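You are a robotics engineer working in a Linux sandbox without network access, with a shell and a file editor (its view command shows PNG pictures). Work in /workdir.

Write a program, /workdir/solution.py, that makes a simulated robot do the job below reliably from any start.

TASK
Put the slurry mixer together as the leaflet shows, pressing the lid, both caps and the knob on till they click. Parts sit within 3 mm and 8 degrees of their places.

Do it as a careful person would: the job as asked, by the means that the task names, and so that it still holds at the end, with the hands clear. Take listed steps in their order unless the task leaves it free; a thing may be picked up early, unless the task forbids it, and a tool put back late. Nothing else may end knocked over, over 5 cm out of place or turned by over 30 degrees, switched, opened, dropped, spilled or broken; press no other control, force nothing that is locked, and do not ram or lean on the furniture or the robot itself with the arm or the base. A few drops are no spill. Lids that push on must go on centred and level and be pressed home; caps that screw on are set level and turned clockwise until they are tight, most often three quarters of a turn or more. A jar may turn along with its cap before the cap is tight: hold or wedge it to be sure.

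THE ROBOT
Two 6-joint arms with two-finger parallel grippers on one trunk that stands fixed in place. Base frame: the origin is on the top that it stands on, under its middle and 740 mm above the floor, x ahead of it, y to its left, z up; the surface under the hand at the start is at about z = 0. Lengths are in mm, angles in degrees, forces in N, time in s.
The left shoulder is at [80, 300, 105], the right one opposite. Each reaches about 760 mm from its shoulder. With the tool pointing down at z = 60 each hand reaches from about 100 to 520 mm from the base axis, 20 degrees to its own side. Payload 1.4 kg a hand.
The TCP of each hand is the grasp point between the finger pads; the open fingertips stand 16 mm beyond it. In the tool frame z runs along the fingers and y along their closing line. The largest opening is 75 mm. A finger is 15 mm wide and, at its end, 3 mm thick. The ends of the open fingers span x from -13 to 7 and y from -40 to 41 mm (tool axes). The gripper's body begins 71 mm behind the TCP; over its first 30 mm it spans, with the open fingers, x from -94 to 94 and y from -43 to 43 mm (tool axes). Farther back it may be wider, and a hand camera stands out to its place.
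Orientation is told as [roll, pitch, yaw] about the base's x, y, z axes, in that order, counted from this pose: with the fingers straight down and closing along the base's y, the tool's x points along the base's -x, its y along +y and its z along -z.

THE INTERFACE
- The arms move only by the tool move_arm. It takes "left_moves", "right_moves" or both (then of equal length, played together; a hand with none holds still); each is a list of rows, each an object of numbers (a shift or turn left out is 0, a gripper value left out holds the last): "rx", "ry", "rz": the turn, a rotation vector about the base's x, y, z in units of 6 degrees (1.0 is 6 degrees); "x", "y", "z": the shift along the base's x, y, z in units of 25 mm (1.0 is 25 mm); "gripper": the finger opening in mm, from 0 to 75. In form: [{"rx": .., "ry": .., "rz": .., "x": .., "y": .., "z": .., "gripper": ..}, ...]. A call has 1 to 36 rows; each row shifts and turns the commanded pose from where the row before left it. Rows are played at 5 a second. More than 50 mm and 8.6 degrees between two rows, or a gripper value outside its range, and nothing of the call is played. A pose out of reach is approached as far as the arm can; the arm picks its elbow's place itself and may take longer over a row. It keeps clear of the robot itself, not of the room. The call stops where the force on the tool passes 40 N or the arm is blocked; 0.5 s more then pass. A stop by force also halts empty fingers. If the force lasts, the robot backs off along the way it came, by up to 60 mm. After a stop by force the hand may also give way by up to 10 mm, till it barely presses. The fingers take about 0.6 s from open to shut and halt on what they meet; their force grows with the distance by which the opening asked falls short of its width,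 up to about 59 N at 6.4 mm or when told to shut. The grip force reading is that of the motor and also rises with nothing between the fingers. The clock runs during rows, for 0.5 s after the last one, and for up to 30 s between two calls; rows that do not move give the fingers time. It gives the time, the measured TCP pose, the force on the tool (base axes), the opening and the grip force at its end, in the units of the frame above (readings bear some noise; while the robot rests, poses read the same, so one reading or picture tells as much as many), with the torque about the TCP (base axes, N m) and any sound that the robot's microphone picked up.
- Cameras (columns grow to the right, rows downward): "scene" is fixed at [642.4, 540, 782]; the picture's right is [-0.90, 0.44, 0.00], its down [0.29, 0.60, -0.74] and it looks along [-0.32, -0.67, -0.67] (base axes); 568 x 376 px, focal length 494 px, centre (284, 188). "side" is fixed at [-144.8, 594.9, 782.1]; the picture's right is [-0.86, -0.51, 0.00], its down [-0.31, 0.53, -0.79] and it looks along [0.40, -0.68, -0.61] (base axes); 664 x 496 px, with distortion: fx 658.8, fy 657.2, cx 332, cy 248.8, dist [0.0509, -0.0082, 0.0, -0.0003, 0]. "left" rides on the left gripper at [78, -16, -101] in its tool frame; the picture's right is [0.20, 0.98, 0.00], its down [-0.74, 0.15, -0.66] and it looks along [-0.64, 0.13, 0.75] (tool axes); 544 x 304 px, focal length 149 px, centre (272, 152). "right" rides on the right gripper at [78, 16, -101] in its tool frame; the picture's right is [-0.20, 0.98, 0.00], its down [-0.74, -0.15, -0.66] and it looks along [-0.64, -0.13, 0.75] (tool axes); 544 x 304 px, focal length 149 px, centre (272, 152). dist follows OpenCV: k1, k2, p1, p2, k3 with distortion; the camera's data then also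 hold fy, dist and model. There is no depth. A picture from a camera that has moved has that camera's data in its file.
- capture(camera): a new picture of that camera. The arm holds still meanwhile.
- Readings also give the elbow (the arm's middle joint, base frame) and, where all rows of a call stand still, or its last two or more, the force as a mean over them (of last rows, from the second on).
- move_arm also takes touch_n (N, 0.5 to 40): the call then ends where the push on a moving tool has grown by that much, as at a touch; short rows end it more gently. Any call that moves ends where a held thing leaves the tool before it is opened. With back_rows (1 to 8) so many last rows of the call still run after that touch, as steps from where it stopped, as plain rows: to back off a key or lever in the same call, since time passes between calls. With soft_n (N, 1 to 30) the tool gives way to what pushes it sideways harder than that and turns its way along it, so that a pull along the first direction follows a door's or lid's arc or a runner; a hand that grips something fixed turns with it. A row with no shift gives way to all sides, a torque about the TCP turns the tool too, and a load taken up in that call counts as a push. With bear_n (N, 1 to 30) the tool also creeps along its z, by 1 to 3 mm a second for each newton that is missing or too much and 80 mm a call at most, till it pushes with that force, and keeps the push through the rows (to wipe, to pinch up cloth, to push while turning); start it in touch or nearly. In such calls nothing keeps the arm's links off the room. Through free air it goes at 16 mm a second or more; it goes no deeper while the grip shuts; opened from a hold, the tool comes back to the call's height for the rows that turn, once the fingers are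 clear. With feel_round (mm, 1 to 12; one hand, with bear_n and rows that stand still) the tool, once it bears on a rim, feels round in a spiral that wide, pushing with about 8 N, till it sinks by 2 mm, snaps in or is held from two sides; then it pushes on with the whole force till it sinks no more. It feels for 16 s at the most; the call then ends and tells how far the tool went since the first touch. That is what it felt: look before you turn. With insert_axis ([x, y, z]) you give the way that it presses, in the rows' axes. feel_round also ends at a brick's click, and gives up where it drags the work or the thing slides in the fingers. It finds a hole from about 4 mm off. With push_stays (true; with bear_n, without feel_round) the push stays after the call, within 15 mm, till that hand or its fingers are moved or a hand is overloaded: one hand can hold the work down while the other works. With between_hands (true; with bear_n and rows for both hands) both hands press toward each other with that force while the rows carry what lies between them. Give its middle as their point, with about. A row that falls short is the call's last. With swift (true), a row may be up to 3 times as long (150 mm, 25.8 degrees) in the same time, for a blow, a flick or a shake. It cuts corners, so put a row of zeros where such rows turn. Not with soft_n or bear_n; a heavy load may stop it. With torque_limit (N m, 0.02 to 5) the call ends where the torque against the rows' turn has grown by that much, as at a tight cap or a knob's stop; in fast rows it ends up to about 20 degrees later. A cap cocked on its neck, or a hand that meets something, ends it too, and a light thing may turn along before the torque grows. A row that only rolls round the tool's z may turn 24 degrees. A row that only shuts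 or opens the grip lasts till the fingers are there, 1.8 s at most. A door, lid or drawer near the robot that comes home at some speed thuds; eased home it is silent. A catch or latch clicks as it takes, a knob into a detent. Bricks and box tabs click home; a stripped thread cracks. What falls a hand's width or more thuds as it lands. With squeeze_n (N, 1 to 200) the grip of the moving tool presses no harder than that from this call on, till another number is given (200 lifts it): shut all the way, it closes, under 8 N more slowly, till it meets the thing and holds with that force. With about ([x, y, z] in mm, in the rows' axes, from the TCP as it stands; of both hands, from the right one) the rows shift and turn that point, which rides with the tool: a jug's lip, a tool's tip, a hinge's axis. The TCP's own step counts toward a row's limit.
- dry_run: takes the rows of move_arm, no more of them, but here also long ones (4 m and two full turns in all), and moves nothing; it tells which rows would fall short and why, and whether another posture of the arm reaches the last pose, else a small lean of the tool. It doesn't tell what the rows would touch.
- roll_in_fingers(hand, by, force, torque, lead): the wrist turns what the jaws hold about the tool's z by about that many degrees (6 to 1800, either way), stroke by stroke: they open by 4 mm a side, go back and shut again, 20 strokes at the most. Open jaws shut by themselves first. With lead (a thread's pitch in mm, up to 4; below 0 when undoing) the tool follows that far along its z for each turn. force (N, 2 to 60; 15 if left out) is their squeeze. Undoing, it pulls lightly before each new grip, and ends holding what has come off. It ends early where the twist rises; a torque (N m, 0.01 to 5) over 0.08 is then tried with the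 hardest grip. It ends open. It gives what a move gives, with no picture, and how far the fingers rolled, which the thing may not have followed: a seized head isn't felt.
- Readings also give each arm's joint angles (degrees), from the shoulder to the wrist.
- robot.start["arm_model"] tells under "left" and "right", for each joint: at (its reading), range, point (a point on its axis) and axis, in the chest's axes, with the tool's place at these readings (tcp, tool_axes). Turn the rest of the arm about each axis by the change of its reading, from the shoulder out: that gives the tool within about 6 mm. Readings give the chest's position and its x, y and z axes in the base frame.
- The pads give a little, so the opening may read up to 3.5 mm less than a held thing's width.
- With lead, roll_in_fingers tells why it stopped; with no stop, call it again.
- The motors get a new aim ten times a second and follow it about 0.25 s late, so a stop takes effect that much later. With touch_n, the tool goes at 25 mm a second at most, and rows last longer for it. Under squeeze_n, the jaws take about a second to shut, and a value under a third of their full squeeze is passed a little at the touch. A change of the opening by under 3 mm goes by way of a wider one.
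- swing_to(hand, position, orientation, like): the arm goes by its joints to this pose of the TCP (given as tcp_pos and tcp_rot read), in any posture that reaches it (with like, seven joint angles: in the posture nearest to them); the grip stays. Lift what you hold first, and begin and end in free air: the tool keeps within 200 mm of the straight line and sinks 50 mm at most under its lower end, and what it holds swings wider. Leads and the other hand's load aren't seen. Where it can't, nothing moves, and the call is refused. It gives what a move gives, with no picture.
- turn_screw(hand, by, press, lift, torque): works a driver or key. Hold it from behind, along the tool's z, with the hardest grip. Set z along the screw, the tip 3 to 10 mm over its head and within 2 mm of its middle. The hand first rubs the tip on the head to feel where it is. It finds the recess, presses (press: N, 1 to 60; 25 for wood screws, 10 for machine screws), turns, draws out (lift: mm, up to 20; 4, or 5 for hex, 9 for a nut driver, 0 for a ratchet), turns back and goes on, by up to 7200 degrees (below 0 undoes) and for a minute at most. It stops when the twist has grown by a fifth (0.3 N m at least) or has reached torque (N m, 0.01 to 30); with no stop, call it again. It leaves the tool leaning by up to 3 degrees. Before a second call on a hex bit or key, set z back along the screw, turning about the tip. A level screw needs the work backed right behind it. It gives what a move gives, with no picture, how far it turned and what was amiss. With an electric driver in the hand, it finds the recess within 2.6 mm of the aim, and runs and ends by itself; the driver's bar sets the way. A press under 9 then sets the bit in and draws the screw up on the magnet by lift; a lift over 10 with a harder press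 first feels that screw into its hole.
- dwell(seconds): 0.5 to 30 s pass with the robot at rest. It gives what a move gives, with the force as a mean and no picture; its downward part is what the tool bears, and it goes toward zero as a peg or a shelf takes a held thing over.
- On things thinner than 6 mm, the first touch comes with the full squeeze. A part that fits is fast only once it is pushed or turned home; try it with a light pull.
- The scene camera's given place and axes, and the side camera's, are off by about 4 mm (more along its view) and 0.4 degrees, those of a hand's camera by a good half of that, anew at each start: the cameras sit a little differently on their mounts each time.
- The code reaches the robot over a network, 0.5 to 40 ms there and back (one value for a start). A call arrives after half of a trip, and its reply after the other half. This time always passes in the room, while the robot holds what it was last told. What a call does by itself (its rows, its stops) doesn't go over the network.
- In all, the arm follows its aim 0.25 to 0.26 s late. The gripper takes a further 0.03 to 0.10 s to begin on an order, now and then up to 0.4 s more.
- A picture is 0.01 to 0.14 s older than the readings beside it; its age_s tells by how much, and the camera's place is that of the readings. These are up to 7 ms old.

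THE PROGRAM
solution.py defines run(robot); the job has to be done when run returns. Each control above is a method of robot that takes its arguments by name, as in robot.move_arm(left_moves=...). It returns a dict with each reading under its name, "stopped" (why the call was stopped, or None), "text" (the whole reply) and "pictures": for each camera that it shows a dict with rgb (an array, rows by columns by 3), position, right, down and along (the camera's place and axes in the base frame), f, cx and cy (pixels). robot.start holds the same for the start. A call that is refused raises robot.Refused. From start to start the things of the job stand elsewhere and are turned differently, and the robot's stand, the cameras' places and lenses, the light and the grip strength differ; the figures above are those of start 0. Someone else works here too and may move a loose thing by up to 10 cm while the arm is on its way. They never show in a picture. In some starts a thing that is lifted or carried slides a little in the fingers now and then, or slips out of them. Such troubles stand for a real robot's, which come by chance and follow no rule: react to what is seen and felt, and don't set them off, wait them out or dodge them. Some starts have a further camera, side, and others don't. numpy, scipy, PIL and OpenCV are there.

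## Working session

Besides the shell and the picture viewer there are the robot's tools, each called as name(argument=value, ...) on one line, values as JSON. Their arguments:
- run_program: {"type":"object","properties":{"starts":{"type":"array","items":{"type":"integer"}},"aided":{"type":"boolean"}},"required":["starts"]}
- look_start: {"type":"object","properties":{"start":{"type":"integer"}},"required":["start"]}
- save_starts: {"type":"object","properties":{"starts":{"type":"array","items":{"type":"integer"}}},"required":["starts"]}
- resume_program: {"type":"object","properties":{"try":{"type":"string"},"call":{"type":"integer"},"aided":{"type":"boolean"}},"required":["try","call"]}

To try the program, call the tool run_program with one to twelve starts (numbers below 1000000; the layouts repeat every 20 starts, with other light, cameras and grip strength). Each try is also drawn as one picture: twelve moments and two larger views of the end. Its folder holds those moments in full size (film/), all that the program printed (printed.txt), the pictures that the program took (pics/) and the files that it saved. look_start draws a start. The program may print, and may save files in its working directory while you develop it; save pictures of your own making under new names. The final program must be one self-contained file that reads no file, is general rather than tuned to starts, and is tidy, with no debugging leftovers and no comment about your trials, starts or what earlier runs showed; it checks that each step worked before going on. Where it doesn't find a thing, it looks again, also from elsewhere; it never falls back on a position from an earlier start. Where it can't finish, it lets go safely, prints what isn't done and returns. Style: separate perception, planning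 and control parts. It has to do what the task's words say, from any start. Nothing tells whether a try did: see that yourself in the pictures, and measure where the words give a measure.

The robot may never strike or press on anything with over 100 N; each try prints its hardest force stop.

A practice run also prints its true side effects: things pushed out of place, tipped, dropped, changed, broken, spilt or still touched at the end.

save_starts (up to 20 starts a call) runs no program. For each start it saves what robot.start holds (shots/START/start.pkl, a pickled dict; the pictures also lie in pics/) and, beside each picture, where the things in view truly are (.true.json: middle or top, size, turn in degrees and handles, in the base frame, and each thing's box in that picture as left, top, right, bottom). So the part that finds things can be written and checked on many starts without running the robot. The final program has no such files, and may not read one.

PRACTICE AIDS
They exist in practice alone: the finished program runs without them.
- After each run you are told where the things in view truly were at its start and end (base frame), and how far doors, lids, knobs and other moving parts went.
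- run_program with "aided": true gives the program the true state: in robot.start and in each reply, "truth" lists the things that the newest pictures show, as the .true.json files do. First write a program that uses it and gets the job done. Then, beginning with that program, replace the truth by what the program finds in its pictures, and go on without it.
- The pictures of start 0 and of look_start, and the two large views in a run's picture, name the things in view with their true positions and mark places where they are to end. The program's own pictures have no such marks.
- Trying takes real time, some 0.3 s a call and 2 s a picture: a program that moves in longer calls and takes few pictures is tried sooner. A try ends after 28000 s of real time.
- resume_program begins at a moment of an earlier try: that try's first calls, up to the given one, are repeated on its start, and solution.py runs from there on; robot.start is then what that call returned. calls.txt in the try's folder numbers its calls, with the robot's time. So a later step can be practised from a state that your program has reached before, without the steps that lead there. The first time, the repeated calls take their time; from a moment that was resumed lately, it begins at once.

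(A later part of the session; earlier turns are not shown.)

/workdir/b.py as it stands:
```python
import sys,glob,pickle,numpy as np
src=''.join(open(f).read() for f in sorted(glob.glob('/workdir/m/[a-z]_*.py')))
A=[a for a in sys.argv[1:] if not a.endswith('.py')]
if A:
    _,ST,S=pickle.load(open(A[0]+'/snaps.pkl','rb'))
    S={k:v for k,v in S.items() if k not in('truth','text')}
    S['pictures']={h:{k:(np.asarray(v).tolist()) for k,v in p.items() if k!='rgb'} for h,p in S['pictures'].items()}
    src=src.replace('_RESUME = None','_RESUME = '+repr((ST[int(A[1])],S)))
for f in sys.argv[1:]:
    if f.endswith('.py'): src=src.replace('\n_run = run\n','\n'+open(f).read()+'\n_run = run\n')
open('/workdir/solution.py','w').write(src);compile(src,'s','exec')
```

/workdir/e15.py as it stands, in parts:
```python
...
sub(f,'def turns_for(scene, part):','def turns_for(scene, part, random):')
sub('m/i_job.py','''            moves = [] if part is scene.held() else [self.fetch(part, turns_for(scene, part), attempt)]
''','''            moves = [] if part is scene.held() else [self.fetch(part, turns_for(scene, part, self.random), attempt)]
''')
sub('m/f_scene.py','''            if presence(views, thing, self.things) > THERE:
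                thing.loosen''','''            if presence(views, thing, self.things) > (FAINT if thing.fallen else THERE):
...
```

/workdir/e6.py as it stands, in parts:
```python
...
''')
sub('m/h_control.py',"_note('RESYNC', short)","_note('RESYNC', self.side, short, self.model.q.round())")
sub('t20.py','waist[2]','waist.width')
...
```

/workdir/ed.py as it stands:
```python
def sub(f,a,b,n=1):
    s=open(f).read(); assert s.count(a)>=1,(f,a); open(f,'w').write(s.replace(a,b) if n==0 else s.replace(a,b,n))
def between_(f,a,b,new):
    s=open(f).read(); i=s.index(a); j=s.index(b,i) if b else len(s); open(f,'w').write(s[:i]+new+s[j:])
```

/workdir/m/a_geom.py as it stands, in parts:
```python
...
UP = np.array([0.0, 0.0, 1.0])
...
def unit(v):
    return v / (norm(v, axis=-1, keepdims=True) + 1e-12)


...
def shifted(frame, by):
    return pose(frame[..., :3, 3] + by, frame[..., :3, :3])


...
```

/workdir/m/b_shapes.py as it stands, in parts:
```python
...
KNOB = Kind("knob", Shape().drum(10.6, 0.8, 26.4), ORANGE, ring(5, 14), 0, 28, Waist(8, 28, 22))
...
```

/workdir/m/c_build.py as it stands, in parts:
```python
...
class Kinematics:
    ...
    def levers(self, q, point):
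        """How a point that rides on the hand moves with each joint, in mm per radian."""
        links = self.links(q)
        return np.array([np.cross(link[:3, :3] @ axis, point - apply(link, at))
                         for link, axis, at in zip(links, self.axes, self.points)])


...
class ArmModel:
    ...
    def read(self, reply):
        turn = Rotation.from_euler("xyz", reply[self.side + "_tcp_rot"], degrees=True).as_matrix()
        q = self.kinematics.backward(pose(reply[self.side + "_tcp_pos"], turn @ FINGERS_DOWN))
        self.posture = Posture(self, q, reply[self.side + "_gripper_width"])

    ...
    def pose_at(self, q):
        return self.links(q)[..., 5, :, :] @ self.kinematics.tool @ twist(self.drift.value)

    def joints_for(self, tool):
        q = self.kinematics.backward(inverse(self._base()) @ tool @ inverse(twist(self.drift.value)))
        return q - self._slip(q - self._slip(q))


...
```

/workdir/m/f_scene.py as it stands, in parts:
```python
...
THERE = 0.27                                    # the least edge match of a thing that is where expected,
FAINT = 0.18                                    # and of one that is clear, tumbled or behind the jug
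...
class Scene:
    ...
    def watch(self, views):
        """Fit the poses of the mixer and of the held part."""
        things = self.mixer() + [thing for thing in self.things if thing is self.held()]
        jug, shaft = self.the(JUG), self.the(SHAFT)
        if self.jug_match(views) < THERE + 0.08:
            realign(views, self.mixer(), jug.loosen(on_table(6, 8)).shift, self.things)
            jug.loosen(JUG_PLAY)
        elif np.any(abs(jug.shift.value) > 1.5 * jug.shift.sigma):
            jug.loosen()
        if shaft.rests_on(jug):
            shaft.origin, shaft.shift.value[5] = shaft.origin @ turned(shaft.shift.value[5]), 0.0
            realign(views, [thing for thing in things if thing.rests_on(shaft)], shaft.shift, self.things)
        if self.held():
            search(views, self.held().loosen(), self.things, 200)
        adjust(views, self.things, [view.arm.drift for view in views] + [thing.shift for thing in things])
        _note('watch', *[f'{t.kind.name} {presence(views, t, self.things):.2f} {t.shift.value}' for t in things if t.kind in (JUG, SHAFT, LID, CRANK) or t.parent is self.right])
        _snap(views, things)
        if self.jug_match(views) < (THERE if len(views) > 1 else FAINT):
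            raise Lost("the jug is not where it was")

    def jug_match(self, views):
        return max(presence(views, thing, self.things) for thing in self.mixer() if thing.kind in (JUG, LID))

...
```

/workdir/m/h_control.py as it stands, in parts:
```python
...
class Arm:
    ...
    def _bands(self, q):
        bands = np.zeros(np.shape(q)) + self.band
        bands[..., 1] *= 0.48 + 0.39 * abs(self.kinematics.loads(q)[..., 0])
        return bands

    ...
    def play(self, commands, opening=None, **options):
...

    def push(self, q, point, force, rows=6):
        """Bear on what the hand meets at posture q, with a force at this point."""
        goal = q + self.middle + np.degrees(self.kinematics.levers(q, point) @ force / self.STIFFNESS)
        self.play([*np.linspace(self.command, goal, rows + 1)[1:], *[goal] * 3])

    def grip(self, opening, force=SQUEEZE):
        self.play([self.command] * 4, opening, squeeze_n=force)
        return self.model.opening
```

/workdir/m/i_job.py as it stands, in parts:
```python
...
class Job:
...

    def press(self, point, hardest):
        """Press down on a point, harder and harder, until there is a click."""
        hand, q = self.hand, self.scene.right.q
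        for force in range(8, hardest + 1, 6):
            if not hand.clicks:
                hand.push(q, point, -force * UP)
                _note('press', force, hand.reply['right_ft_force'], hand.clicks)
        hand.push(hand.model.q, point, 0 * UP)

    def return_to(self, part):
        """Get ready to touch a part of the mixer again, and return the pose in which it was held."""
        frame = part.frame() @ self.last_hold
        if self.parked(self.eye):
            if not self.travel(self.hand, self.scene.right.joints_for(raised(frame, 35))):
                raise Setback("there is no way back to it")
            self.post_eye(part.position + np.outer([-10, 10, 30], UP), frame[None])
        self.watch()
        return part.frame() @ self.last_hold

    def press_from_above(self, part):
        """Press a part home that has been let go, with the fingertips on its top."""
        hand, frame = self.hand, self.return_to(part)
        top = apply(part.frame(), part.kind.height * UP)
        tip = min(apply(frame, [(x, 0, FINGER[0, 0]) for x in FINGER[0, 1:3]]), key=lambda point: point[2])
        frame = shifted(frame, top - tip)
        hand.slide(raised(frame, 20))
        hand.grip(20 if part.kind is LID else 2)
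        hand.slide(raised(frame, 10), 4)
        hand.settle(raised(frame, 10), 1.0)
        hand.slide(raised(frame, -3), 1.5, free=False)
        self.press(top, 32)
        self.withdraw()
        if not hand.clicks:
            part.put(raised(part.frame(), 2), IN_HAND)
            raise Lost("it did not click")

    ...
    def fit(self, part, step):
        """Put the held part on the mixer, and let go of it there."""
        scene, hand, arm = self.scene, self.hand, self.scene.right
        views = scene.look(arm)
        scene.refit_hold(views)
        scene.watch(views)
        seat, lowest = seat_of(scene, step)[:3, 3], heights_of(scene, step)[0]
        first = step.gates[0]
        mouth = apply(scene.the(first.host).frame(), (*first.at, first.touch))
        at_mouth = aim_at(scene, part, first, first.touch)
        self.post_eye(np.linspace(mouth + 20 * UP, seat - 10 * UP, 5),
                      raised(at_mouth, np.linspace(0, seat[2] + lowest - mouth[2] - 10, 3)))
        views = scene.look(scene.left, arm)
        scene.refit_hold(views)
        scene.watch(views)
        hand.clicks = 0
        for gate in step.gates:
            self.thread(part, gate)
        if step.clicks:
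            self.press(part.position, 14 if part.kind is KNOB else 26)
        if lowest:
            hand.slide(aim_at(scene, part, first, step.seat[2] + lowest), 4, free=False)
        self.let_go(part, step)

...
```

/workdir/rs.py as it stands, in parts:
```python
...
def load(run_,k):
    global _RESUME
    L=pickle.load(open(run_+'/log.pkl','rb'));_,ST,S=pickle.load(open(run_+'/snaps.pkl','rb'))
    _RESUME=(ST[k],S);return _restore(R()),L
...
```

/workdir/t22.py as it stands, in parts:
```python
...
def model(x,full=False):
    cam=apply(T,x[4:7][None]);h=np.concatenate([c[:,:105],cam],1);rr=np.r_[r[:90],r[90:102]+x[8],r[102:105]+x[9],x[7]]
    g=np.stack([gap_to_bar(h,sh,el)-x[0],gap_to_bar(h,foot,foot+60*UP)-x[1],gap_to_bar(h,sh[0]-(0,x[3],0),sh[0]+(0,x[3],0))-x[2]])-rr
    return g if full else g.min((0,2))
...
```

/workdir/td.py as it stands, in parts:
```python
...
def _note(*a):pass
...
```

```bash
cd /workdir && cat > y2.py <<'E'
import pickle,sys,glob
def w(a): return (a+45)%90-45
for f in sorted(sum([glob.glob(f'runs/{p}*/log.pkl') for p in sys.argv[1:]],[])):
    L=pickle.load(open(f,'rb'))
    notes=open(f.replace('log.pkl','notes.txt')).read().split('\n')
    marks={int(n.split()[0]):n.split()[2] for n in notes if ' placed ' in n}
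    last={};rows={k:[] for k in('b1','sp','b2')}
    for i,(n,k,o) in enumerate(L):
        cur={}
        for t in o.get('truth',[]):
            nm=t['name']
            if nm=='wire beater': nm+=('1' if 35<t['centre'][2]<50 else '2' if 80<t['centre'][2]<90 else 'x')
            cur[nm]=t
        if 'square shaft' in cur:
            for s,x in(('b1','wire beater1'),('sp','beater spacer'),('b2','wire beater2')):
                if x in cur and 35<cur[x]['centre'][2]<90: last[s]=w(cur[x]['yaw']-cur['square shaft']['yaw'])
        if i in marks:
            for s in last: rows[s].append(round(last[s]))
    if rows['b1']:
        def sq(v): return ' '.join(str(x) for x in v)
        big=max(abs(x) for v in rows.values() for x in v)
        print(f.split('/')[1],'max',big, *( [' | '+k+': '+sq(v) for k,v in rows.items()] if big>=5 else []))
E
timeout 500 python3 y2.py 019 020 021 022 023 025 026 027
```

```text
019_start2 max 1
019_start6 max 1
019_start7 max 1
019_start8 max 4
020_start12 max 1
020_start14 max 0
020_start2 max 2
020_start3 max 1
020_start9 max 3
021_start0 max 3
021_start1 max 9  | b1: -1 -1 0 0 0 0 0 0 8  | sp: 1 2 2 2 2 2 2 8  | b2: -1 -1 -1 -1 -1 -1 9
021_start10 max 3
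021_start11 max 1
021_start14 max 31  | b1: 6 6 6 6 6 6 5 6 6  | sp: -31 -31 0 0 0 0 0 -1 0 0  | b2: 3 3 3 3 2 3 3
021_start15 max 2
021_start4 max 3
021_start5 max 2
022_start13 max 3
022_start16 max 2
022_start17 max 3
022_start18 max 1
022_start19 max 1
022_start22 max 2
022_start26 max 24  | b1: 2 1 2 1 1 2 2 2 4  | sp: -24 -24 0 0 0 0 0 0 0 2  | b2: 1 1 1 1 1 1 2
022_start27 max 2
025_start0 max 2
025_start10 max 4
025_start13 max 2
025_start3 max 3
025_start7 max 1
025_start9 max 2
026_start0 max 2
026_start10 max 3
026_start13 max 1
026_start3 max 4
026_start7 max 2
026_start9 max 3
027_start10 max 3
027_start13 max 2
027_start16 max 8  | b1: 1 1 1 1 1 1 1 1 8  | sp: 0 0 0 0 0 1 0 8  | b2: 1 1 1 1 1 1 8
027_start3 max 3
027_start7 max 2
027_start9 max 1
```

```bash
cd /workdir && cat > y3.py <<'E'
import pickle,sys,glob
def w(a): return (a+45)%90-45
for r in sys.argv[1:]:
    L=pickle.load(open(f'runs/{r}/log.pkl','rb'))
    notes=open(f'runs/{r}/notes.txt').read().split('\n')
    a=[int(n.split()[0]) for n in notes if ' placed shaft cap' in n][-1]
    a=[int(n.split()[0]) for n in notes if ' lined ' in n and int(n.split()[0])>a][0]
    print(r);prev=None
    for i,(n,k,o) in list(enumerate(L))[a:]:
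        cur={}
        for t in o.get('truth',[]):
            nm=t['name']
            if nm=='wire beater': nm+=('1' if 35<t['centre'][2]<50 else '2' if 80<t['centre'][2]<90 else 'x')
            cur[nm]=t
        s=''
        if 'mixer jug' in cur:
            j=cur['mixer jug']['yaw']
            s=' '.join('%s %5.1f'%(s,w(cur[x]['yaw']-j)) for s,x in(('shaft','square shaft'),('b1','wire beater1'),('sp','beater spacer'),('b2','wire beater2'),('bush','shaft bush'),('crank','mixer crank')) if x in cur)
            s+=' '+' '.join('%s z%.1f t%s'%(x[-5:],cur[x]['centre'][2],cur[x]['tilt']) for x in('square shaft','mixer crank','crank knob') if x in cur)
        if s!=prev and s: print(i,n,o.get('time'),s); prev=s
        for m in notes:
            if m.startswith('%d '%i) and any(x in m for x in('press','TEXT','amiss',' in ','SETB')): print('      ',m[:130])
E
timeout 500 python3 y3.py 021_start1 027_start16 027_start10
```

```text
021_start1
423 capture None shaft   1.0 b1   1.0 sp   3.0 b2   0.0 bush   2.0 crank   1.0 shaft z83.0 t0 crank z150.0 t1  knob z186.0 t5
424 move_arm 1013.2 shaft   1.0 b1   1.0 sp   3.0 b2   0.0 bush   2.0 crank   1.0 shaft z83.0 t0 crank z150.0 t1  knob z178.0 t7
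427 move_arm 1019.4 shaft   4.0 b1   4.0 sp   6.0 b2   4.0 bush   2.0 crank   4.0 shaft z84.0 t0 crank z149.0 t5  knob z158.0 t8
       427 in [ -0.14   0.61 -16.5 ] [0.7, 0.1, 2.0]
430 move_arm 1022.5 shaft   1.0 b1   2.0 sp   4.0 b2   3.0 bush   1.0 crank   1.0 shaft z85.0 t1 crank z149.0 t8  knob z156.0 t8
       430 TEXT heard: snap
       430 press 8 [-0.4, 0.1, 5.6] 1
431 move_arm 1024.8 shaft   1.0 b1   6.0 sp   8.0 b2  10.0 bush   1.0 crank   1.0 shaft z85.0 t1 crank z149.0 t8  knob z156.0 t8
432 move_arm 1026.4 shaft   1.0 b1   6.0 sp   9.0 b2  10.0 bush   1.0 crank   1.0 shaft z83.0 t0 crank z150.0 t1  knob z160.0 t1
       435 amiss -1.81 [([356.0, -135.0, 150.0], -89.0, 1, [137.0, 162.0])] [([356.0, -135.0, 55.0], -90.0, 0, [0.0, 110.0])]
438 move_arm 1044.2 shaft   4.0 b1  12.0 sp  12.0 b2  12.0 bush   4.0 crank   4.0 shaft z86.0 t1 crank z150.0 t6  knob z158.0 t6
       440  held amiss -4.78 [([356.0, -136.0, 150.0], -86.0, 6, [135.0, 166.0])]
441 move_arm 1049.6 shaft   0.0 b1   7.0 sp   7.0 b2   8.0 bush   1.0 crank  -1.0 shaft z84.0 t1 crank z149.0 t6  knob z157.0 t6
       443  held amiss 0.85 [([355.0, -136.0, 149.0], -91.0, 6, [134.0, 164.0])]
444 move_arm 1053.1 shaft   0.0 b1   8.0 sp   8.0 b2   8.0 bush   1.0 crank   0.0 shaft z84.0 t1 crank z149.0 t6  knob z157.0 t6
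       446  held amiss 0.15 [([355.0, -136.0, 149.0], -90.0, 6, [134.0, 164.0])]
447 move_arm 1055.4 shaft   0.0 b1   8.0 sp   8.0 b2   9.0 bush   1.0 crank   0.0 shaft z83.0 t0 crank z150.0 t1  knob z160.0 t1
       450 amiss 0.34 [([355.0, -134.0, 150.0], -90.0, 1, [137.0, 162.0])] [([356.0, -135.0, 55.0], -90.0, 0, [0.0, 110.0])]
027_start16
989 capture None shaft   0.0 b1   1.0 sp   0.0 b2   1.0 bush   0.0 crank  -2.0 shaft z83.0 t0 crank z150.0 t1  knob z183.0 t1
990 move_arm 2582.2 shaft   0.0 b1   1.0 sp   0.0 b2   1.0 bush   0.0 crank  -2.0 shaft z83.0 t0 crank z150.0 t1  knob z178.0 t1
993 move_arm 2588.3 shaft  -1.0 b1   0.0 sp  -1.0 b2   0.0 bush   0.0 crank  -2.0 shaft z83.0 t0 crank z150.0 t3  knob z159.0 t2
       993 in [ -0.32  -0.28 -16.93] [-1.3, 0.3, 0.0]
996 move_arm 2591.2 shaft  -5.0 b1  -4.0 sp  -5.0 b2  -4.0 bush  -2.0 crank  -5.0 shaft z85.0 t1 crank z149.0 t7  knob z157.0 t2
       996 press 8 [-0.5, -0.1, 4.3] 0
997 move_arm 2593.6 shaft  -6.0 b1  -7.0 sp  -8.0 b2  -7.0 bush  -3.0 crank  -6.0 shaft z85.0 t1 crank z148.0 t10  knob z155.0 t2
       997 press 14 [-1.1, 0.3, 9.0] 0
998 move_arm 2595.9 shaft  -6.0 b1  -5.0 sp  -5.0 b2  -6.0 bush  -3.0 crank  -6.0 shaft z85.0 t1 crank z148.0 t10  knob z156.0 t4
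999 move_arm 2597.5 shaft  -5.0 b1   2.0 sp   2.0 b2   1.0 bush  -3.0 crank  -6.0 shaft z83.0 t0 crank z150.0 t1  knob z161.0 t1
1009 move_arm 2620.8 shaft  -5.0 b1   2.0 sp   2.0 b2   1.0 bush  -3.0 crank  -6.0 shaft z84.0 t0 crank z149.0 t5  knob z158.0 t0
1010 move_arm 2623.1 shaft  -8.0 b1 -11.0 sp -11.0 b2 -11.0 bush  -6.0 crank  -8.0 shaft z86.0 t1 crank z148.0 t10  knob z154.0 t10
       1010 TEXT heard: snap
       1010 press 8 [1.0, 0.7, 4.5] 1
1011 move_arm 2625.4 shaft  -8.0 b1  -6.0 sp  -6.0 b2  -8.0 bush  -7.0 crank  -9.0 shaft z86.0 t1 crank z148.0 t10  knob z154.0 t10
1012 move_arm 2628.2 shaft  -7.0 b1   0.0 sp   0.0 b2   0.0 bush  -7.0 crank  -8.0 shaft z83.0 t0 crank z150.0 t1  knob z160.0 t1
       1014 amiss 7.15 beaters [-7, -7] [0.0, 0.0] [([430.0, -128.0, 150.0], -124.0, 1, [137.0, 162.0])] [([432.0, -129.0, 55.0], -116.0,
1017 move_arm 2642.6 shaft  -7.0 b1   1.0 sp   1.0 b2   1.0 bush  -7.0 crank  -7.0 shaft z83.0 t0 crank z150.0 t1  knob z159.0 t1
       1019  held amiss 6.76 [([430.0, -128.0, 150.0], -123.0, 1, [137.0, 163.0])]
1020 move_arm 2649.2 shaft  -5.0 b1   3.0 sp   3.0 b2   3.0 bush  -5.0 crank   0.0 shaft z83.0 t1 crank z150.0 t1  knob z160.0 t1
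       1022  held amiss -0.62 [([431.0, -130.0, 150.0], -116.0, 1, [137.0, 163.0])]
1023 move_arm 2651.3 shaft  -5.0 b1   3.0 sp   3.0 b2   3.0 bush  -5.0 crank   0.0 shaft z83.0 t1 crank z150.0 t1  knob z159.0 t1
       1026 amiss -0.85 beaters [3, 3] [3.0, 3.0] [([431.0, -130.0, 150.0], -116.0, 1, [137.0, 163.0])] [([432.0, -129.0, 55.0], -116.0, 
027_start10
923 capture None shaft  -4.0 b1  -4.0 sp  -5.0 b2  -1.0 bush  -4.0 crank  -3.0 shaft z83.0 t0 crank z150.0 t1  knob z187.0 t1
924 move_arm 2300.9 shaft  -4.0 b1  -4.0 sp  -5.0 b2  -1.0 bush  -4.0 crank  -3.0 shaft z83.0 t0 crank z150.0 t1  knob z180.0 t2
927 move_arm 2307.0 shaft  -3.0 b1  -4.0 sp  -4.0 b2   0.0 bush  -4.0 crank  -3.0 shaft z84.0 t0 crank z149.0 t5  knob z158.0 t1
       927 in [  0.11   1.06 -18.68] [0.4, -1.0, 0.8]
930 move_arm 2309.9 shaft  -4.0 b1  -5.0 sp  -5.0 b2  -1.0 bush  -5.0 crank  -4.0 shaft z84.0 t0 crank z149.0 t5  knob z158.0 t1
       930 TEXT heard: snap
       930 press 8 [0.9, -0.7, 6.3] 1
931 move_arm 2312.3 shaft  -4.0 b1  -5.0 sp  -5.0 b2  -1.0 bush  -4.0 crank  -4.0 shaft z83.0 t0 crank z149.0 t4  knob z158.0 t1
932 move_arm 2313.8 shaft  -4.0 b1  -5.0 sp  -5.0 b2  -1.0 bush  -4.0 crank  -4.0 shaft z83.0 t0 crank z150.0 t1  knob z160.0 t1
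       935 amiss 3.62 beaters [-4, -4] [-5.0, -1.0] [([301.0, -112.0, 150.0], -91.0, 1, [137.0, 162.0])] [([302.0, -112.0, 55.0], -87.0, 
937 move_arm 2324.1 shaft  -3.0 b1  -4.0 sp  -4.0 b2   0.0 bush  -4.0 crank  -4.0 shaft z83.0 t0 crank z150.0 t1  knob z160.0 t1
       939  held amiss 2.82 [([301.0, -112.0, 150.0], -91.0, 1, [137.0, 163.0])]
940 move_arm 2328.3 shaft   0.0 b1  -1.0 sp  -1.0 b2   2.0 bush  -4.0 crank  -1.0 shaft z83.0 t0 crank z150.0 t1  knob z160.0 t1
       942  held amiss 0.18 [([302.0, -112.0, 150.0], -88.0, 1, [137.0, 163.0])]
       946 amiss 0.18 beaters [0, 1] [-1.0, 2.0] [([302.0, -112.0, 150.0], -88.0, 1, [137.0, 162.0])] [([302.0, -112.0, 55.0], -87.0, 0, 
```

```bash
cd /workdir && for r in runs/02[1-7]_*/notes.txt; do echo -n "$(basename $(dirname $r)): "; awk '/placed shaft cap/{f=1} f&&(/ press /||/heard/||/SETB/){printf "%s;", ($2=="press"? "p"$3 : $2=="TEXT"? $4 : "SETB")} f&&/SAVE/{printf "[%s] ",$1}' $r; echo; done | grep -v ': $'
```

```text
021_start0: [404] snap;p8;
021_start1: [403] snap;p8;
021_start10: [399] snap;
021_start11: [383] snap;p8;
021_start14: [412] snap;p8;
021_start15: [392] snap;p8;
021_start4: [397] snap;p8;
021_start5: [399] SETB;snap;p8;
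022_start13: [401] snap;
022_start16: [422] snap;p8;
022_start17: [407] snap;
022_start18: [401] snap;p8;
022_start19: [414] snap;p8;
022_start22: [466] snap;
022_start26: [493] snap;p8;
022_start27: [402] snap;
025_start0: [687] SETB;SETB;SETB;SETB;SETB;
025_start10: [914] SETB;
026_start0: [685] SETB;snap;p8;
026_start10: [554] SETB;
026_start9: [636] SETB;
027_start10: [724] SETB;snap;p8;
027_start16: [782] SETB;p8;p14;snap;p8;
027_start3: [640] SETB;snap;p8;
027_start7: [1020] SETB;snap;p8;
```

```bash
cd /workdir && python3 - <<'E'
from ed import *
between_('m/h_control.py','    def push(self','    def grip(self','''    def _bearing_on(self, q, point, force):
        return q + self.middle + np.degrees(self.kinematics.levers(q, point) @ force / self.STIFFNESS)

    def push(self, q, point, force):
        """Bear on what the hand meets at posture q, with a force at this point."""
        goal = self._bearing_on(q, point, force)
        self.play([*np.linspace(self.command, goal, 7)[1:], *[goal] * 3])

    def jab(self, q, point, force):
        """The same for a moment only, after which the hand draws back a little."""
        goal = self._bearing_on(q, point, force)
        back = self.model.joints_for(shifted(self.model.pose_at(q), -1.5 * unit(force)))
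        rest, lead = back + self.middle, np.clip((back - q) / 0.1, -1, 1) * self._bands(q)
        self.play([*np.linspace(self.command, goal, 4)[1:], goal, goal, *[rest + lead] * 3, rest])

''')
between_('m/i_job.py','    def press(self','    def return_to','''    def press(self, part, point, hardest):
        """Press down on a point of a part, harder and harder, until there is a click.

        The knob gets short strokes, since under a lasting load on the crank the beaters creep round the shaft.
        """
        hand, q, brief = self.hand, self.scene.right.q, part.kind is KNOB
        for force in range(8, hardest + 1, 6):
            if not hand.clicks:
                (hand.jab if brief else hand.push)(q, point, -force * UP)
                _note('press', force, hand.reply['right_ft_force'], hand.clicks)
        if not brief:
            hand.push(hand.model.q, point, 0 * UP)

''')
sub('m/i_job.py','self.press(top, 32)','self.press(part, top, 32)')
sub('m/i_job.py','self.press(part.position, 14','self.press(part, part.position, 14')
sub('m/f_scene.py','''        if self.jug_match(views) < (THERE if len(views) > 1 else FAINT):
''','''        _note('jugmatch', len(views), float(self.jug_match(views)), [round(float(self.jug_match([v])), 2) for v in views], jug.position)
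        if self.jug_match(views) < (THERE if len(views) > 1 else FAINT):
''')
E
cat ed.py; grep -n "_snap" m/f_scene.py; sed -n '/def _bearing_on/,$p' m/h_control.py; python3 b.py
```

```text
def sub(f,a,b,n=1):
    s=open(f).read(); assert s.count(a)>=1,(f,a); open(f,'w').write(s.replace(a,b) if n==0 else s.replace(a,b,n))
def between_(f,a,b,new):
    s=open(f).read(); i=s.index(a); j=s.index(b,i) if b else len(s); open(f,'w').write(s[:i]+new+s[j:])
173:        _snap(views, things)
    def _bearing_on(self, q, point, force):
        return q + self.middle + np.degrees(self.kinematics.levers(q, point) @ force / self.STIFFNESS)

    def push(self, q, point, force):
        """Bear on what the hand meets at posture q, with a force at this point."""
        goal = self._bearing_on(q, point, force)
        self.play([*np.linspace(self.command, goal, 7)[1:], *[goal] * 3])

    def jab(self, q, point, force):
        """The same for a moment only, after which the hand draws back a little."""
        goal = self._bearing_on(q, point, force)
        back = self.model.joints_for(shifted(self.model.pose_at(q), -1.5 * unit(force)))
        rest, lead = back + self.middle, np.clip((back - q) / 0.1, -1, 1) * self._bands(q)
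        self.play([*np.linspace(self.command, goal, 4)[1:], goal, goal, *[rest + lead] * 3, rest])

    def grip(self, opening, force=SQUEEZE):
        self.play([self.command] * 4, opening, squeeze_n=force)
        return self.model.opening
```

run_program(starts=[113,114,107,109,104,1], aided=true)

```text
start 113: the program ran to its end; ended at 740 s after 316 calls; force stops 0; side effects: mx shaft is still touched; picture: runs/029_start113/film.png
truly, at the start (base frame, mm): mixer jug middle [337.0, -138.0, 55.0], turned -90.0 degrees; square shaft middle [466.0, 32.0, 81.0], turned -93.0 degrees; wire beater middle [262.0, 11.0, 15.0], turned -99.0 degrees; beater spacer middle [220.0, -194.0, 6.0], turned 60.0 degrees; wire beater middle [373.0, 6.0, 15.0], turned -77.0 degrees; shaft bush middle [188.0, 41.0, 12.0], turned 171.0 degrees; mixer crank middle [303.0, -261.0, 12.0], turned 114.0 degrees; mixer lid middle [458.0, -259.0, 13.0], turned -98.0 degrees; shaft cap middle [432.0, -123.0, 8.0], turned -46.0 degrees; crank knob middle [204.0, -104.0, 14.0], turned 52.0 degrees; spout cap middle [157.0, -64.0, 8.0], turned 36.0 degrees; broccoli crown middle [386.0, 279.0, 29.0], turned -146.0 degrees; broccoli crown middle [386.0, 207.0, 29.0], turned -99.0 degrees; pineapple chunk middle [312.0, 279.0, 18.0], turned -177.0 degrees; pineapple chunk middle [313.0, 206.0, 18.0], turned -130.0 degrees; vegetable board middle [314.0, 207.0, 5.0], turned -90.0 degrees
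truly, at the end (base frame, mm): mixer jug middle [337.0, -138.0, 55.0], turned -90.0 degrees; square shaft middle [336.0, -118.0, 216.0], turned -82.0 degrees; wire beater middle [262.0, 11.0, 15.0], turned -99.0 degrees; beater spacer middle [220.0, -194.0, 6.0], turned 60.0 degrees; wire beater middle [373.0, 6.0, 15.0], turned -77.0 degrees; shaft bush middle [188.0, 41.0, 12.0], turned 171.0 degrees; mixer crank middle [303.0, -261.0, 12.0], turned 114.0 degrees; mixer lid middle [458.0, -259.0, 13.0], turned -98.0 degrees; shaft cap middle [432.0, -123.0, 8.0], turned -46.0 degrees; crank knob middle [204.0, -104.0, 14.0], turned 52.0 degrees; spout cap middle [157.0, -64.0, 8.0], turned 36.0 degrees; pineapple chunk middle [312.0, 279.0, 18.0], turned -177.0 degrees; broccoli crown middle [386.0, 279.0, 29.0], turned -146.0 degrees; mushroom cap middle [242.0, 279.0, 21.0], turned 121.0 degrees; pineapple chunk middle [313.0, 206.0, 18.0], turned -130.0 degrees; broccoli crown middle [386.0, 207.0, 29.0], turned -99.0 degrees
Setback with the shaft: the jug is not where it was
Setback with the shaft: the jug is not where it was
Setback with the shaft: the jug is not where it was
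Setback with the shaft: the jug is not where it was
Setback with the shaft: the jug is not where it was
Setback with the shaft: the jug is not where it was
Setback with the shaft: the jug is not where it was
Setback with the shaft: the jug is not where it was
Setback with the shaft: the jug is not where it was
Setback with the shaft: the jug is not where it was
Setback with the shaft: the jug is not where it was
Setback with the shaft: the jug is not where it was
Setback with the shaft: the jug is not where it was
Setback with the shaft: the jug is not where it was
Stopped: the shaft could not be put in its place. Not put on: shaft, beater, spacer, beater, lid, spout cap, bush, crank, shaft cap, knob
Setback with the shaft: there is no way to carry it
Setback with the shaft: there is no way to carry it
Setback with the shaft: there is no way to carry it
Setback with the shaft: there is no way to carry it
Setback with the shaft: there is no way to carry it
Setback with the shaft: there is no way to carry it
Setback with the shaft: there is no way to carry it
Setback with the shaft: there is no way to carry it
Setback with the shaft: there is no way to carry it
Setback with the shaft: there is no way to carry it
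Setback with the shaft: there is no way to carry it
Setback with the shaft: there is no way to carry it
Setback with the shaft: there is no way to carry it
Setback with the shaft: there is no way to carry it
The hands could not be put away: the shaft could not be put in its place

start 114: the program ran to its end; ended at 1017 s after 431 calls; force stops 0; side effects: none; picture: runs/029_start114/film.png
truly, at the start (base frame, mm): mixer jug middle [349.0, -117.0, 55.0], turned -83.0 degrees; square shaft middle [472.0, -33.0, 81.0], turned -89.0 degrees; wire beater middle [214.0, 29.0, 15.0], turned -112.0 degrees; beater spacer middle [432.0, -104.0, 6.0], turned 60.0 degrees; wire beater middle [369.0, 32.0, 15.0], turned 117.0 degrees; shaft bush middle [221.0, -308.0, 12.0], turned 128.0 degrees; mixer crank middle [248.0, -98.0, 12.0], turned -115.0 degrees; mixer lid middle [434.0, -269.0, 13.0], turned 82.0 degrees; shaft cap middle [181.0, -63.0, 8.0], turned 81.0 degrees; crank knob middle [443.0, -155.0, 14.0], turned 21.0 degrees; spout cap middle [146.0, -119.0, 8.0], turned -89.0 degrees; broccoli crown middle [386.0, 279.0, 29.0], turned -146.0 degrees; broccoli crown middle [386.0, 207.0, 29.0], turned -99.0 degrees; pineapple chunk middle [312.0, 279.0, 18.0], turned -177.0 degrees; pineapple chunk middle [313.0, 206.0, 18.0], turned -130.0 degrees; vegetable board middle [314.0, 207.0, 5.0], turned -90.0 degrees
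truly, at the end (base frame, mm): mixer jug middle [349.0, -116.0, 55.0], turned -83.0 degrees; square shaft middle [346.0, -96.0, 83.0], turned -83.0 degrees; beater spacer middle [346.0, -97.0, 65.0], turned 98.0 degrees; wire beater middle [346.0, -97.0, 85.0], turned -172.0 degrees; shaft bush middle [346.0, -97.0, 126.0], turned -173.0 degrees; mixer crank middle [348.0, -115.0, 150.0], turned -83.0 degrees; mixer lid middle [347.0, -97.0, 115.0], turned -83.0 degrees; shaft cap middle [346.0, -96.0, 158.0], turned 56.0 degrees; crank knob middle [351.0, -138.0, 160.0], turned 5.0 degrees; spout cap middle [313.0, -101.0, 123.0], turned -97.0 degrees; pineapple chunk middle [312.0, 279.0, 18.0], turned -177.0 degrees; broccoli crown middle [386.0, 279.0, 29.0], turned -146.0 degrees; mushroom cap middle [242.0, 279.0, 21.0], turned 121.0 degrees; pineapple chunk middle [313.0, 206.0, 18.0], turned -130.0 degrees; broccoli crown middle [386.0, 207.0, 29.0], turned -99.0 degrees; mushroom cap middle [242.0, 207.0, 21.0], turned 168.0 degrees
The mixer is put together.

start 107: the program ran to its end; ended at 1065 s after 451 calls; force stops 0; side effects: none; picture: runs/029_start107/film.png
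truly, at the start (base frame, mm): mixer jug middle [348.0, -127.0, 55.0], turned -160.0 degrees; square shaft middle [461.0, -2.0, 81.0], turned -67.0 degrees; wire beater middle [187.0, 29.0, 15.0], turned 172.0 degrees; beater spacer middle [205.0, -310.0, 6.0], turned 176.0 degrees; wire beater middle [324.0, 19.0, 15.0], turned 61.0 degrees; shaft bush middle [154.0, -318.0, 12.0], turned 97.0 degrees; mixer crank middle [146.0, -69.0, 12.0], turned 56.0 degrees; mixer lid middle [326.0, -287.0, 13.0], turned -132.0 degrees; shaft cap middle [214.0, -94.0, 8.0], turned -87.0 degrees; crank knob middle [181.0, -144.0, 14.0], turned -143.0 degrees; spout cap middle [80.0, -181.0, 8.0], turned 8.0 degrees; broccoli crown middle [386.0, 279.0, 29.0], turned -146.0 degrees; broccoli crown middle [386.0, 207.0, 29.0], turned -99.0 degrees; pineapple chunk middle [312.0, 279.0, 18.0], turned -177.0 degrees; pineapple chunk middle [313.0, 206.0, 18.0], turned -130.0 degrees; vegetable board middle [314.0, 207.0, 5.0], turned -90.0 degrees
truly, at the end (base frame, mm): mixer jug middle [348.0, -127.0, 55.0], turned -160.0 degrees; square shaft middle [366.0, -121.0, 83.0], turned -69.0 degrees; wire beater middle [366.0, -120.0, 44.0], turned -166.0 degrees; beater spacer middle [366.0, -121.0, 65.0], turned -76.0 degrees; wire beater middle [366.0, -121.0, 86.0], turned 14.0 degrees; shaft bush middle [366.0, -120.0, 126.0], turned -157.0 degrees; mixer crank middle [346.0, -128.0, 149.0], turned -159.0 degrees; mixer lid middle [366.0, -120.0, 115.0], turned -160.0 degrees; shaft cap middle [365.0, -121.0, 160.0], turned -110.0 degrees; crank knob middle [325.0, -137.0, 156.0], turned -146.0 degrees; spout cap middle [355.0, -88.0, 123.0], turned 95.0 degrees; pineapple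 chunk middle [313.0, 206.0, 18.0], turned -130.0 degrees; broccoli crown middle [386.0, 207.0, 29.0], turned -99.0 degrees; mushroom cap middle [242.0, 207.0, 21.0], turned 168.0 degrees; vegetable board middle [314.0, 207.0, 5.0], turned -90.0 degrees; pineapple chunk middle [314.0, 133.0, 18.0], turned -83.0 degrees
The mixer is put together.

start 109: the program ran to its end; ended at 1171 s after 487 calls; force stops 0; side effects: none; picture: runs/029_start109/film.png
truly, at the start (base frame, mm): mixer jug middle [334.0, -122.0, 55.0], turned -92.0 degrees; square shaft middle [466.0, 0.0, 81.0], turned -90.0 degrees; wire beater middle [242.0, 41.0, 15.0], turned -101.0 degrees; beater spacer middle [258.0, -162.0, 6.0], turned -22.0 degrees; wire beater middle [368.0, 31.0, 15.0], turned -66.0 degrees; shaft bush middle [194.0, -311.0, 12.0], turned -42.0 degrees; mixer crank middle [436.0, -140.0, 12.0], turned 55.0 degrees; mixer lid middle [387.0, -300.0, 13.0], turned 43.0 degrees; shaft cap middle [141.0, -47.0, 8.0], turned 113.0 degrees; crank knob middle [176.0, -97.0, 14.0], turned 123.0 degrees; spout cap middle [125.0, -213.0, 8.0], turned 95.0 degrees; broccoli crown middle [386.0, 279.0, 29.0], turned -146.0 degrees; broccoli crown middle [386.0, 207.0, 29.0], turned -99.0 degrees; pineapple chunk middle [312.0, 279.0, 18.0], turned -177.0 degrees; pineapple chunk middle [313.0, 206.0, 18.0], turned -130.0 degrees; vegetable board middle [314.0, 207.0, 5.0], turned -90.0 degrees
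truly, at the end (base frame, mm): mixer jug middle [334.0, -122.0, 55.0], turned -92.0 degrees; square shaft middle [335.0, -102.0, 83.0], turned -91.0 degrees; wire beater middle [335.0, -102.0, 43.0], turned -92.0 degrees; beater spacer middle [336.0, -102.0, 65.0], turned -1.0 degrees; wire beater middle [335.0, -102.0, 85.0], turned 0.0 degrees; shaft bush middle [335.0, -102.0, 126.0], turned -3.0 degrees; mixer crank middle [335.0, -122.0, 150.0], turned -91.0 degrees; mixer lid middle [335.0, -102.0, 115.0], turned -93.0 degrees; shaft cap middle [335.0, -102.0, 158.0], turned 74.0 degrees; crank knob middle [335.0, -144.0, 160.0], turned 92.0 degrees; spout cap middle [301.0, -101.0, 123.0], turned -116.0 degrees; pineapple chunk middle [312.0, 279.0, 18.0], turned -177.0 degrees; broccoli crown middle [386.0, 279.0, 29.0], turned -146.0 degrees; mushroom cap middle [242.0, 279.0, 21.0], turned 121.0 degrees; vegetable board middle [314.0, 207.0, 5.0], turned -90.0 degrees; pineapple chunk middle [314.0, 133.0, 18.0], turned -83.0 degrees
The mixer is put together.

start 104: the program ran to its end; ended at 1144 s after 468 calls; force stops 0; side effects: none; picture: runs/029_start104/film.png
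truly, at the start (base frame, mm): mixer jug middle [445.0, -138.0, 55.0], turned -100.0 degrees; square shaft middle [416.0, 8.0, 81.0], turned -79.0 degrees; wire beater middle [126.0, -144.0, 15.0], turned 165.0 degrees; beater spacer middle [256.0, -145.0, 6.0], turned 0.0 degrees; wire beater middle [326.0, 39.0, 15.0], turned -6.0 degrees; shaft bush middle [270.0, -45.0, 12.0], turned -85.0 degrees; mixer crank middle [233.0, -262.0, 12.0], turned 109.0 degrees; mixer lid middle [346.0, -287.0, 13.0], turned -99.0 degrees; shaft cap middle [135.0, -240.0, 8.0], turned 41.0 degrees; crank knob middle [330.0, -123.0, 14.0], turned 34.0 degrees; spout cap middle [491.0, -326.0, 8.0], turned 77.0 degrees; broccoli crown middle [386.0, 279.0, 29.0], turned -146.0 degrees; broccoli crown middle [386.0, 207.0, 29.0], turned -99.0 degrees; pineapple chunk middle [312.0, 279.0, 18.0], turned -177.0 degrees; pineapple chunk middle [313.0, 206.0, 18.0], turned -130.0 degrees; vegetable board middle [314.0, 207.0, 5.0], turned -90.0 degrees
truly, at the end (base frame, mm): mixer jug middle [445.0, -138.0, 55.0], turned -100.0 degrees; square shaft middle [449.0, -118.0, 83.0], turned -100.0 degrees; wire beater middle [450.0, -118.0, 85.0], turned 82.0 degrees; beater spacer middle [450.0, -118.0, 65.0], turned -10.0 degrees; wire beater middle [449.0, -117.0, 44.0], turned -11.0 degrees; shaft bush middle [450.0, -118.0, 126.0], turned -95.0 degrees; mixer crank middle [447.0, -138.0, 150.0], turned -100.0 degrees; mixer lid middle [449.0, -118.0, 115.0], turned -100.0 degrees; shaft cap middle [450.0, -118.0, 158.0], turned -27.0 degrees; crank knob middle [443.0, -160.0, 160.0], turned 26.0 degrees; spout cap middle [415.0, -113.0, 123.0], turned 104.0 degrees; pineapple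 chunk middle [312.0, 279.0, 18.0], turned -177.0 degrees; broccoli crown middle [386.0, 279.0, 29.0], turned -146.0 degrees; mushroom cap middle [242.0, 279.0, 21.0], turned 121.0 degrees; pineapple chunk middle [313.0, 206.0, 18.0], turned -130.0 degrees; broccoli crown middle [386.0, 207.0, 29.0], turned -99.0 degrees
Setback with the shaft: the jug is not where it was
The mixer is put together.

start 1: the program ran to its end; ended at 1066 s after 449 calls; force stops 0; side effects: none; picture: runs/029_start1/film.png
truly, at the start (base frame, mm): mixer jug middle [356.0, -135.0, 55.0], turned -90.0 degrees; square shaft middle [468.0, -10.0, 81.0], turned -95.0 degrees; wire beater middle [184.0, -87.0, 15.0], turned -106.0 degrees; beater spacer middle [306.0, -251.0, 6.0], turned 53.0 degrees; wire beater middle [288.0, 13.0, 15.0], turned -94.0 degrees; shaft bush middle [482.0, -225.0, 12.0], turned -23.0 degrees; mixer crank middle [409.0, -288.0, 12.0], turned -150.0 degrees; mixer lid middle [206.0, -257.0, 13.0], turned -116.0 degrees; shaft cap middle [120.0, 48.0, 8.0], turned -12.0 degrees; crank knob middle [377.0, -15.0, 14.0], turned 129.0 degrees; spout cap middle [438.0, -97.0, 8.0], turned -129.0 degrees; broccoli crown middle [386.0, 279.0, 29.0], turned -146.0 degrees; broccoli crown middle [386.0, 207.0, 29.0], turned -99.0 degrees; pineapple chunk middle [312.0, 279.0, 18.0], turned -177.0 degrees; pineapple chunk middle [313.0, 206.0, 18.0], turned -130.0 degrees; vegetable board middle [314.0, 207.0, 5.0], turned -90.0 degrees
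truly, at the end (base frame, mm): mixer jug middle [356.0, -135.0, 55.0], turned -90.0 degrees; square shaft middle [356.0, -115.0, 83.0], turned -88.0 degrees; wire beater middle [355.0, -114.0, 85.0], turned -88.0 degrees; beater spacer middle [356.0, -114.0, 65.0], turned 91.0 degrees; wire beater middle [356.0, -114.0, 43.0], turned -88.0 degrees; shaft bush middle [356.0, -115.0, 126.0], turned 4.0 degrees; mixer crank middle [355.0, -135.0, 150.0], turned -91.0 degrees; mixer lid middle [356.0, -115.0, 115.0], turned -90.0 degrees; shaft cap middle [355.0, -115.0, 158.0], turned -57.0 degrees; crank knob middle [354.0, -157.0, 160.0], turned 166.0 degrees; spout cap middle [322.0, -115.0, 123.0], turned -114.0 degrees; pineapple chunk middle [312.0, 279.0, 18.0], turned -177.0 degrees; broccoli crown middle [386.0, 279.0, 29.0], turned -146.0 degrees; mushroom cap middle [242.0, 279.0, 21.0], turned 121.0 degrees; vegetable board middle [314.0, 207.0, 5.0], turned -90.0 degrees; skewer rack middle [361.0, 445.0, 94.0], turned -90.0 degrees
The mixer is put together.
```

```bash
cd /workdir && head -60 runs/029_start113/notes.txt | cut -c1-170; grep -h jugmatch runs/029_start104/notes.txt | head -8; cat sn.py; timeout 300 python3 y3.py 029_start107
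```

```text
44 find lid 0.57 [ 456.82 -261.51    0.  ]
44 find knob 0.81 [ 201.48 -106.4    -0.  ]
44 find spout cap 0.72 [154.99 -65.57  -0.  ]
44 find spacer 0.72 [ 217.58 -195.73   -0.  ]
44 find beater 0.57 [260.12   8.59   0.  ]
44 find beater 0.47 [370.8    4.35   0.  ]
44 find shaft stand 0.71 [463.98  31.15   0.  ]
44 find jug 0.46 [ 335.28 -119.96    0.  ]
44 find shaft cap 0.77 [ 430.46 -124.03   -0.  ]
44 find bush 0.73 [184.72  39.9   -0.  ]
44 find crank 0.64 [ 309.88 -281.41   -0.  ]
44 leaflet 517.22 [ 54  61  70  82  96 111 110  95  80  68  58  50  45  40  36  33  31  29  27  25  24  23]
44 SAVE 0 cpu 56
44 SAVE 0 cpu 64
44 grasp shaft 40.84 True tilt 50 [ 48.  30.  74.  40. 125.  39.] [ 46. -15. 125.  30. 121.  33.]
47 drift [ 0.2  1.8 -0.5 -0.3  0.1 -0. ]
47 confirm shaft 0.70 [ 0.25  1.85  0.   -0.48 -0.01 -3.96]
48 down [ 0.3  -1.34  2.4  -0.05  0.07  0.27]
49 drift [-0.8  1.3  0.5 -0.3  0.2  0. ]
49 confirm shaft 0.73 [ 0.16 -1.12 -0.   -1.29 -0.08 -2.94]
50 down [-0.54 -0.22  1.78 -0.15 -0.02  0.05]
51 grip 7.30
53 drift [ 0.1  0.4  0.1 -0.3 -0.   0.1]
53 hold 0.65 0.65 [-0.    0.13  0.17  4.28  0.08  3.39] [-1.4  -0.36  5.46  3.86 -1.34  2.95] 7.30
56 drift [ 1.1  2.1 -0.9 -0.1 -0.1 -0.1]
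56 hold 0.68 0.67 [ 0.19  0.09 -0.37  1.07  0.13  0.99] [ 0.14 -0.18  2.08  1.02 -1.06  0.77] 7.30
56 watch jug 0.10 [ 0.26  0.2   0.   -0.    0.    0.  ] shaft 0.67 [-0.09  0.01  0.15  0.    0.   -0.11]
56 jugmatch 1 0.10 [0.1] [ 335.13 -119.78   -0.  ]
56 SETBACK the jug is not where it was
72 confirm lid 0.49 [ 0.55 -0.39  0.    0.    0.    0.45]
72 confirm knob 0.81 [ 0.22 -0.67 -0.    0.   -0.   -0.  ]
72 confirm spout cap 0.67 [ 0.95 -0.02  0.    0.   -0.    0.  ]
72 confirm spacer 0.61 [ 0.38  0.29 -0.    0.   -0.    0.08]
72 confirm beater 0.55 [ 0.05  0.   -0.    0.   -0.   -0.14]
72 confirm beater 0.54 [-0.23  0.09 -0.    0.   -0.   -0.01]
72 confirm shaft stand 0.77 [-1.24 -1.14  0.   -0.   -0.    0.  ]
72 confirm jug 0.48 [ 0.42  0.13  0.   -0.   -0.    2.48]
72 confirm shaft cap 0.70 [ 0.21 -0.46  0.   -0.   -0.   -0.  ]
72 confirm bush 0.69 [ 0.28 -0.04 -0.   -0.   -0.    0.54]
72 confirm crank 0.33 [ 0.3   0.27 -0.   -0.    0.    0.3 ]
75 drift [ 0.9  0.6 -0.8 -0.1  0.2 -0.2]
75 hold 0.60 0.61 [-0.11 -0.03  0.03  0.24 -0.07  0.28] [-0.13 -0.13  0.93  0.02 -0.52  0.04] 7.30
75 watch jug 0.15 [-0.07  0.1   0.   -0.   -0.    0.  ] shaft 0.60 [-0.04  0.02  0.04 -0.01 -0.01 -0.1 ]
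75 jugmatch 1 0.15 [0.15] [ 334.96 -119.85   -0.  ]
75 SETBACK the jug is not where it was
91 confirm lid 0.51 [-0.68  0.24 -0.    0.   -0.   -0.19]
91 confirm knob 0.82 [ 0.17  0.4  -0.    0.   -0.   -0.  ]
91 confirm spout cap 0.71 [-0.34  0.45 -0.    0.   -0.    0.  ]
91 confirm spacer 0.60 [-0.33  0.03 -0.    0.   -0.    0.07]
91 confirm beater 0.57 [ 0.29 -0.18 -0.    0.   -0.    0.18]
91 confirm beater 0.57 [ 0.41  0.27 -0.   -0.    0.    0.07]
91 confirm shaft stand 0.81 [ 0.39  0.35  0.   -0.   -0.    0.  ]
91 confirm jug 0.49 [-0.21  0.36  0.    0.   -0.    1.34]
91 confirm shaft cap 0.71 [-0.09  0.46  0.   -0.   -0.    0.  ]
91 confirm bush 0.72 [ 0.14 -0.23 -0.   -0.   -0.    0.03]
91 confirm crank 0.35 [ 0.59 -0.51 -0.   -0.    0.   -0.27]
94 drift [ 0.7  0.4 -0.   0.   0.1 -0.1]
94 hold 0.61 0.63 [-0.02 -0.12  0.34 -0.01 -0.05 -0.18] [ 0.12 -0.84  6.17  0.31 -1.85 -0.37] 7.30
94 watch jug 0.12 [ 0.01  0.06  0.    0.   -0.   -0.  ] shaft 0.62 [ 0.14 -0.01 -0.26 -0.02 -0.06  0.03]
94 jugmatch 1 0.12 [0.12] [ 334.62 -119.21   -0.  ]
56 jugmatch 1 0.13 [0.13] [ 452.13 -116.17   -0.  ]
75 jugmatch 1 0.19 [0.19] [ 452.55 -115.63    0.  ]
79 jugmatch 2 0.33 [0.35, 0.13] [ 451.81 -115.76   -0.  ]
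82 jugmatch 2 0.35 [0.34, 0.36] [ 450.9  -114.87   -0.  ]
87 jugmatch 2 0.37 [0.35, 0.38] [ 450.78 -114.84   -0.  ]
90 jugmatch 2 0.35 [0.32, 0.38] [ 450.84 -115.05   -0.  ]
94 jugmatch 2 0.39 [0.32, 0.48] [ 451.5  -116.12   -0.  ]
110 jugmatch 1 0.53 [0.53] [ 451.69 -114.71   -0.  ]
# sn.py run from to [radius scale cols]
from mont import *
import pickle
run=sys.argv[1];L=pickle.load(open(run+'/log.pkl','rb'));SN=pickle.load(open(run+'/snaps.pkl','rb'))[0]
sel=eval(sys.argv[2]);r,s,cols=(list(map(int,sys.argv[3:]))+[50,4,4][len(sys.argv)-3:])[:3]
ims=[];lab=[]
for n,c,P in SN:
    if not (sel[0]<=n<=sel[1] if isinstance(sel,tuple) else n in sel): continue
    p=list(L[n][2]['pictures'].values())[0]['rgb']
    im=cv2.resize((255*(np.asarray(p)[...,::-1]/255)**.8).astype('u1'),None,fx=s,fy=s,interpolation=cv2.INTER_CUBIC)
    for k,U in enumerate(P):
        for u in U: cv2.circle(im,tuple(((u+.5)*s-.5).round().astype(int).tolist()),1 if s>2 else 0,[(0,0,255),(0,255,0),(255,0,255),(0,255,255)][k%4],-1)
    if r:
        u=np.clip(c,r,np.array([544,304])-r);x,y=((u-r)*s).astype(int);im=im[y:y+2*r*s,x:x+2*r*s]
    ims.append(im);lab.append(n)
mont(ims,'v/a.png',cols,1,lab)
029_start107
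420 capture None shaft   2.0 b1   2.0 sp   3.0 b2   3.0 bush   2.0 crank   2.0 shaft z83.0 t0 crank z150.0 t1  knob z183.0 t4
421 move_arm 1005.0 shaft   2.0 b1   2.0 sp   3.0 b2   3.0 bush   2.0 crank   2.0 shaft z83.0 t0 crank z150.0 t1  knob z177.0 t4
422 move_arm 1012.4 shaft   2.0 b1   2.0 sp   3.0 b2   3.0 bush   2.0 crank   2.0 shaft z83.0 t0 crank z150.0 t1  knob z178.0 t4
425 move_arm 1020.6 shaft   2.0 b1   2.0 sp   3.0 b2   3.0 bush   2.0 crank   2.0 shaft z83.0 t0 crank z150.0 t1  knob z179.0 t5
428 move_arm 1027.0 shaft   2.0 b1   2.0 sp   2.0 b2   3.0 bush   2.0 crank   1.0 shaft z84.0 t1 crank z149.0 t5  knob z158.0 t5
       428 in [  0.33  -1.02 -17.44] [-0.6, -0.2, 2.1]
431 move_arm 1030.1 shaft   2.0 b1   2.0 sp   2.0 b2   2.0 bush   2.0 crank   1.0 shaft z83.0 t0 crank z150.0 t1  knob z162.0 t5
       431 press 8 [1.1, 0.9, 1.4] 0
432 move_arm 1032.6 shaft   3.0 b1   6.0 sp   6.0 b2   5.0 bush   4.0 crank   3.0 shaft z83.0 t1 crank z149.0 t11  knob z156.0 t11
       432 TEXT heard: snap, pop
       432 press 14 [0.7, 0.6, -2.0] 1
433 move_arm 1034.2 shaft   3.0 b1  -4.0 sp  -4.0 b2  -4.0 bush   4.0 crank   3.0 shaft z83.0 t1 crank z149.0 t7  knob z156.0 t7
       436 amiss -2.15 beaters [-4, 4] [-4.0, -4.0] [([346.0, -129.0, 149.0], -157.0, 7, [133.0, 165.0])] [([348.0, -127.0, 55.0], -160.0
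438 move_arm 1045.8 shaft   3.0 b1  -5.0 sp  -5.0 b2  -5.0 bush   3.0 crank   2.0 shaft z83.0 t1 crank z149.0 t7  knob z156.0 t7
       440  held amiss -1.28 [([346.0, -128.0, 149.0], -158.0, 7, [133.0, 165.0])]
441 move_arm 1049.6 shaft   1.0 b1  -6.0 sp  -6.0 b2  -6.0 bush   3.0 crank   1.0 shaft z83.0 t1 crank z149.0 t7  knob z156.0 t7
       443  held amiss -0.63 [([346.0, -128.0, 149.0], -159.0, 7, [133.0, 165.0])]
       447 amiss -1.10 beaters [-6, 6] [-6.0, -6.0] [([346.0, -128.0, 149.0], -159.0, 7, [133.0, 165.0])] [([348.0, -127.0, 55.0], -160.0
```

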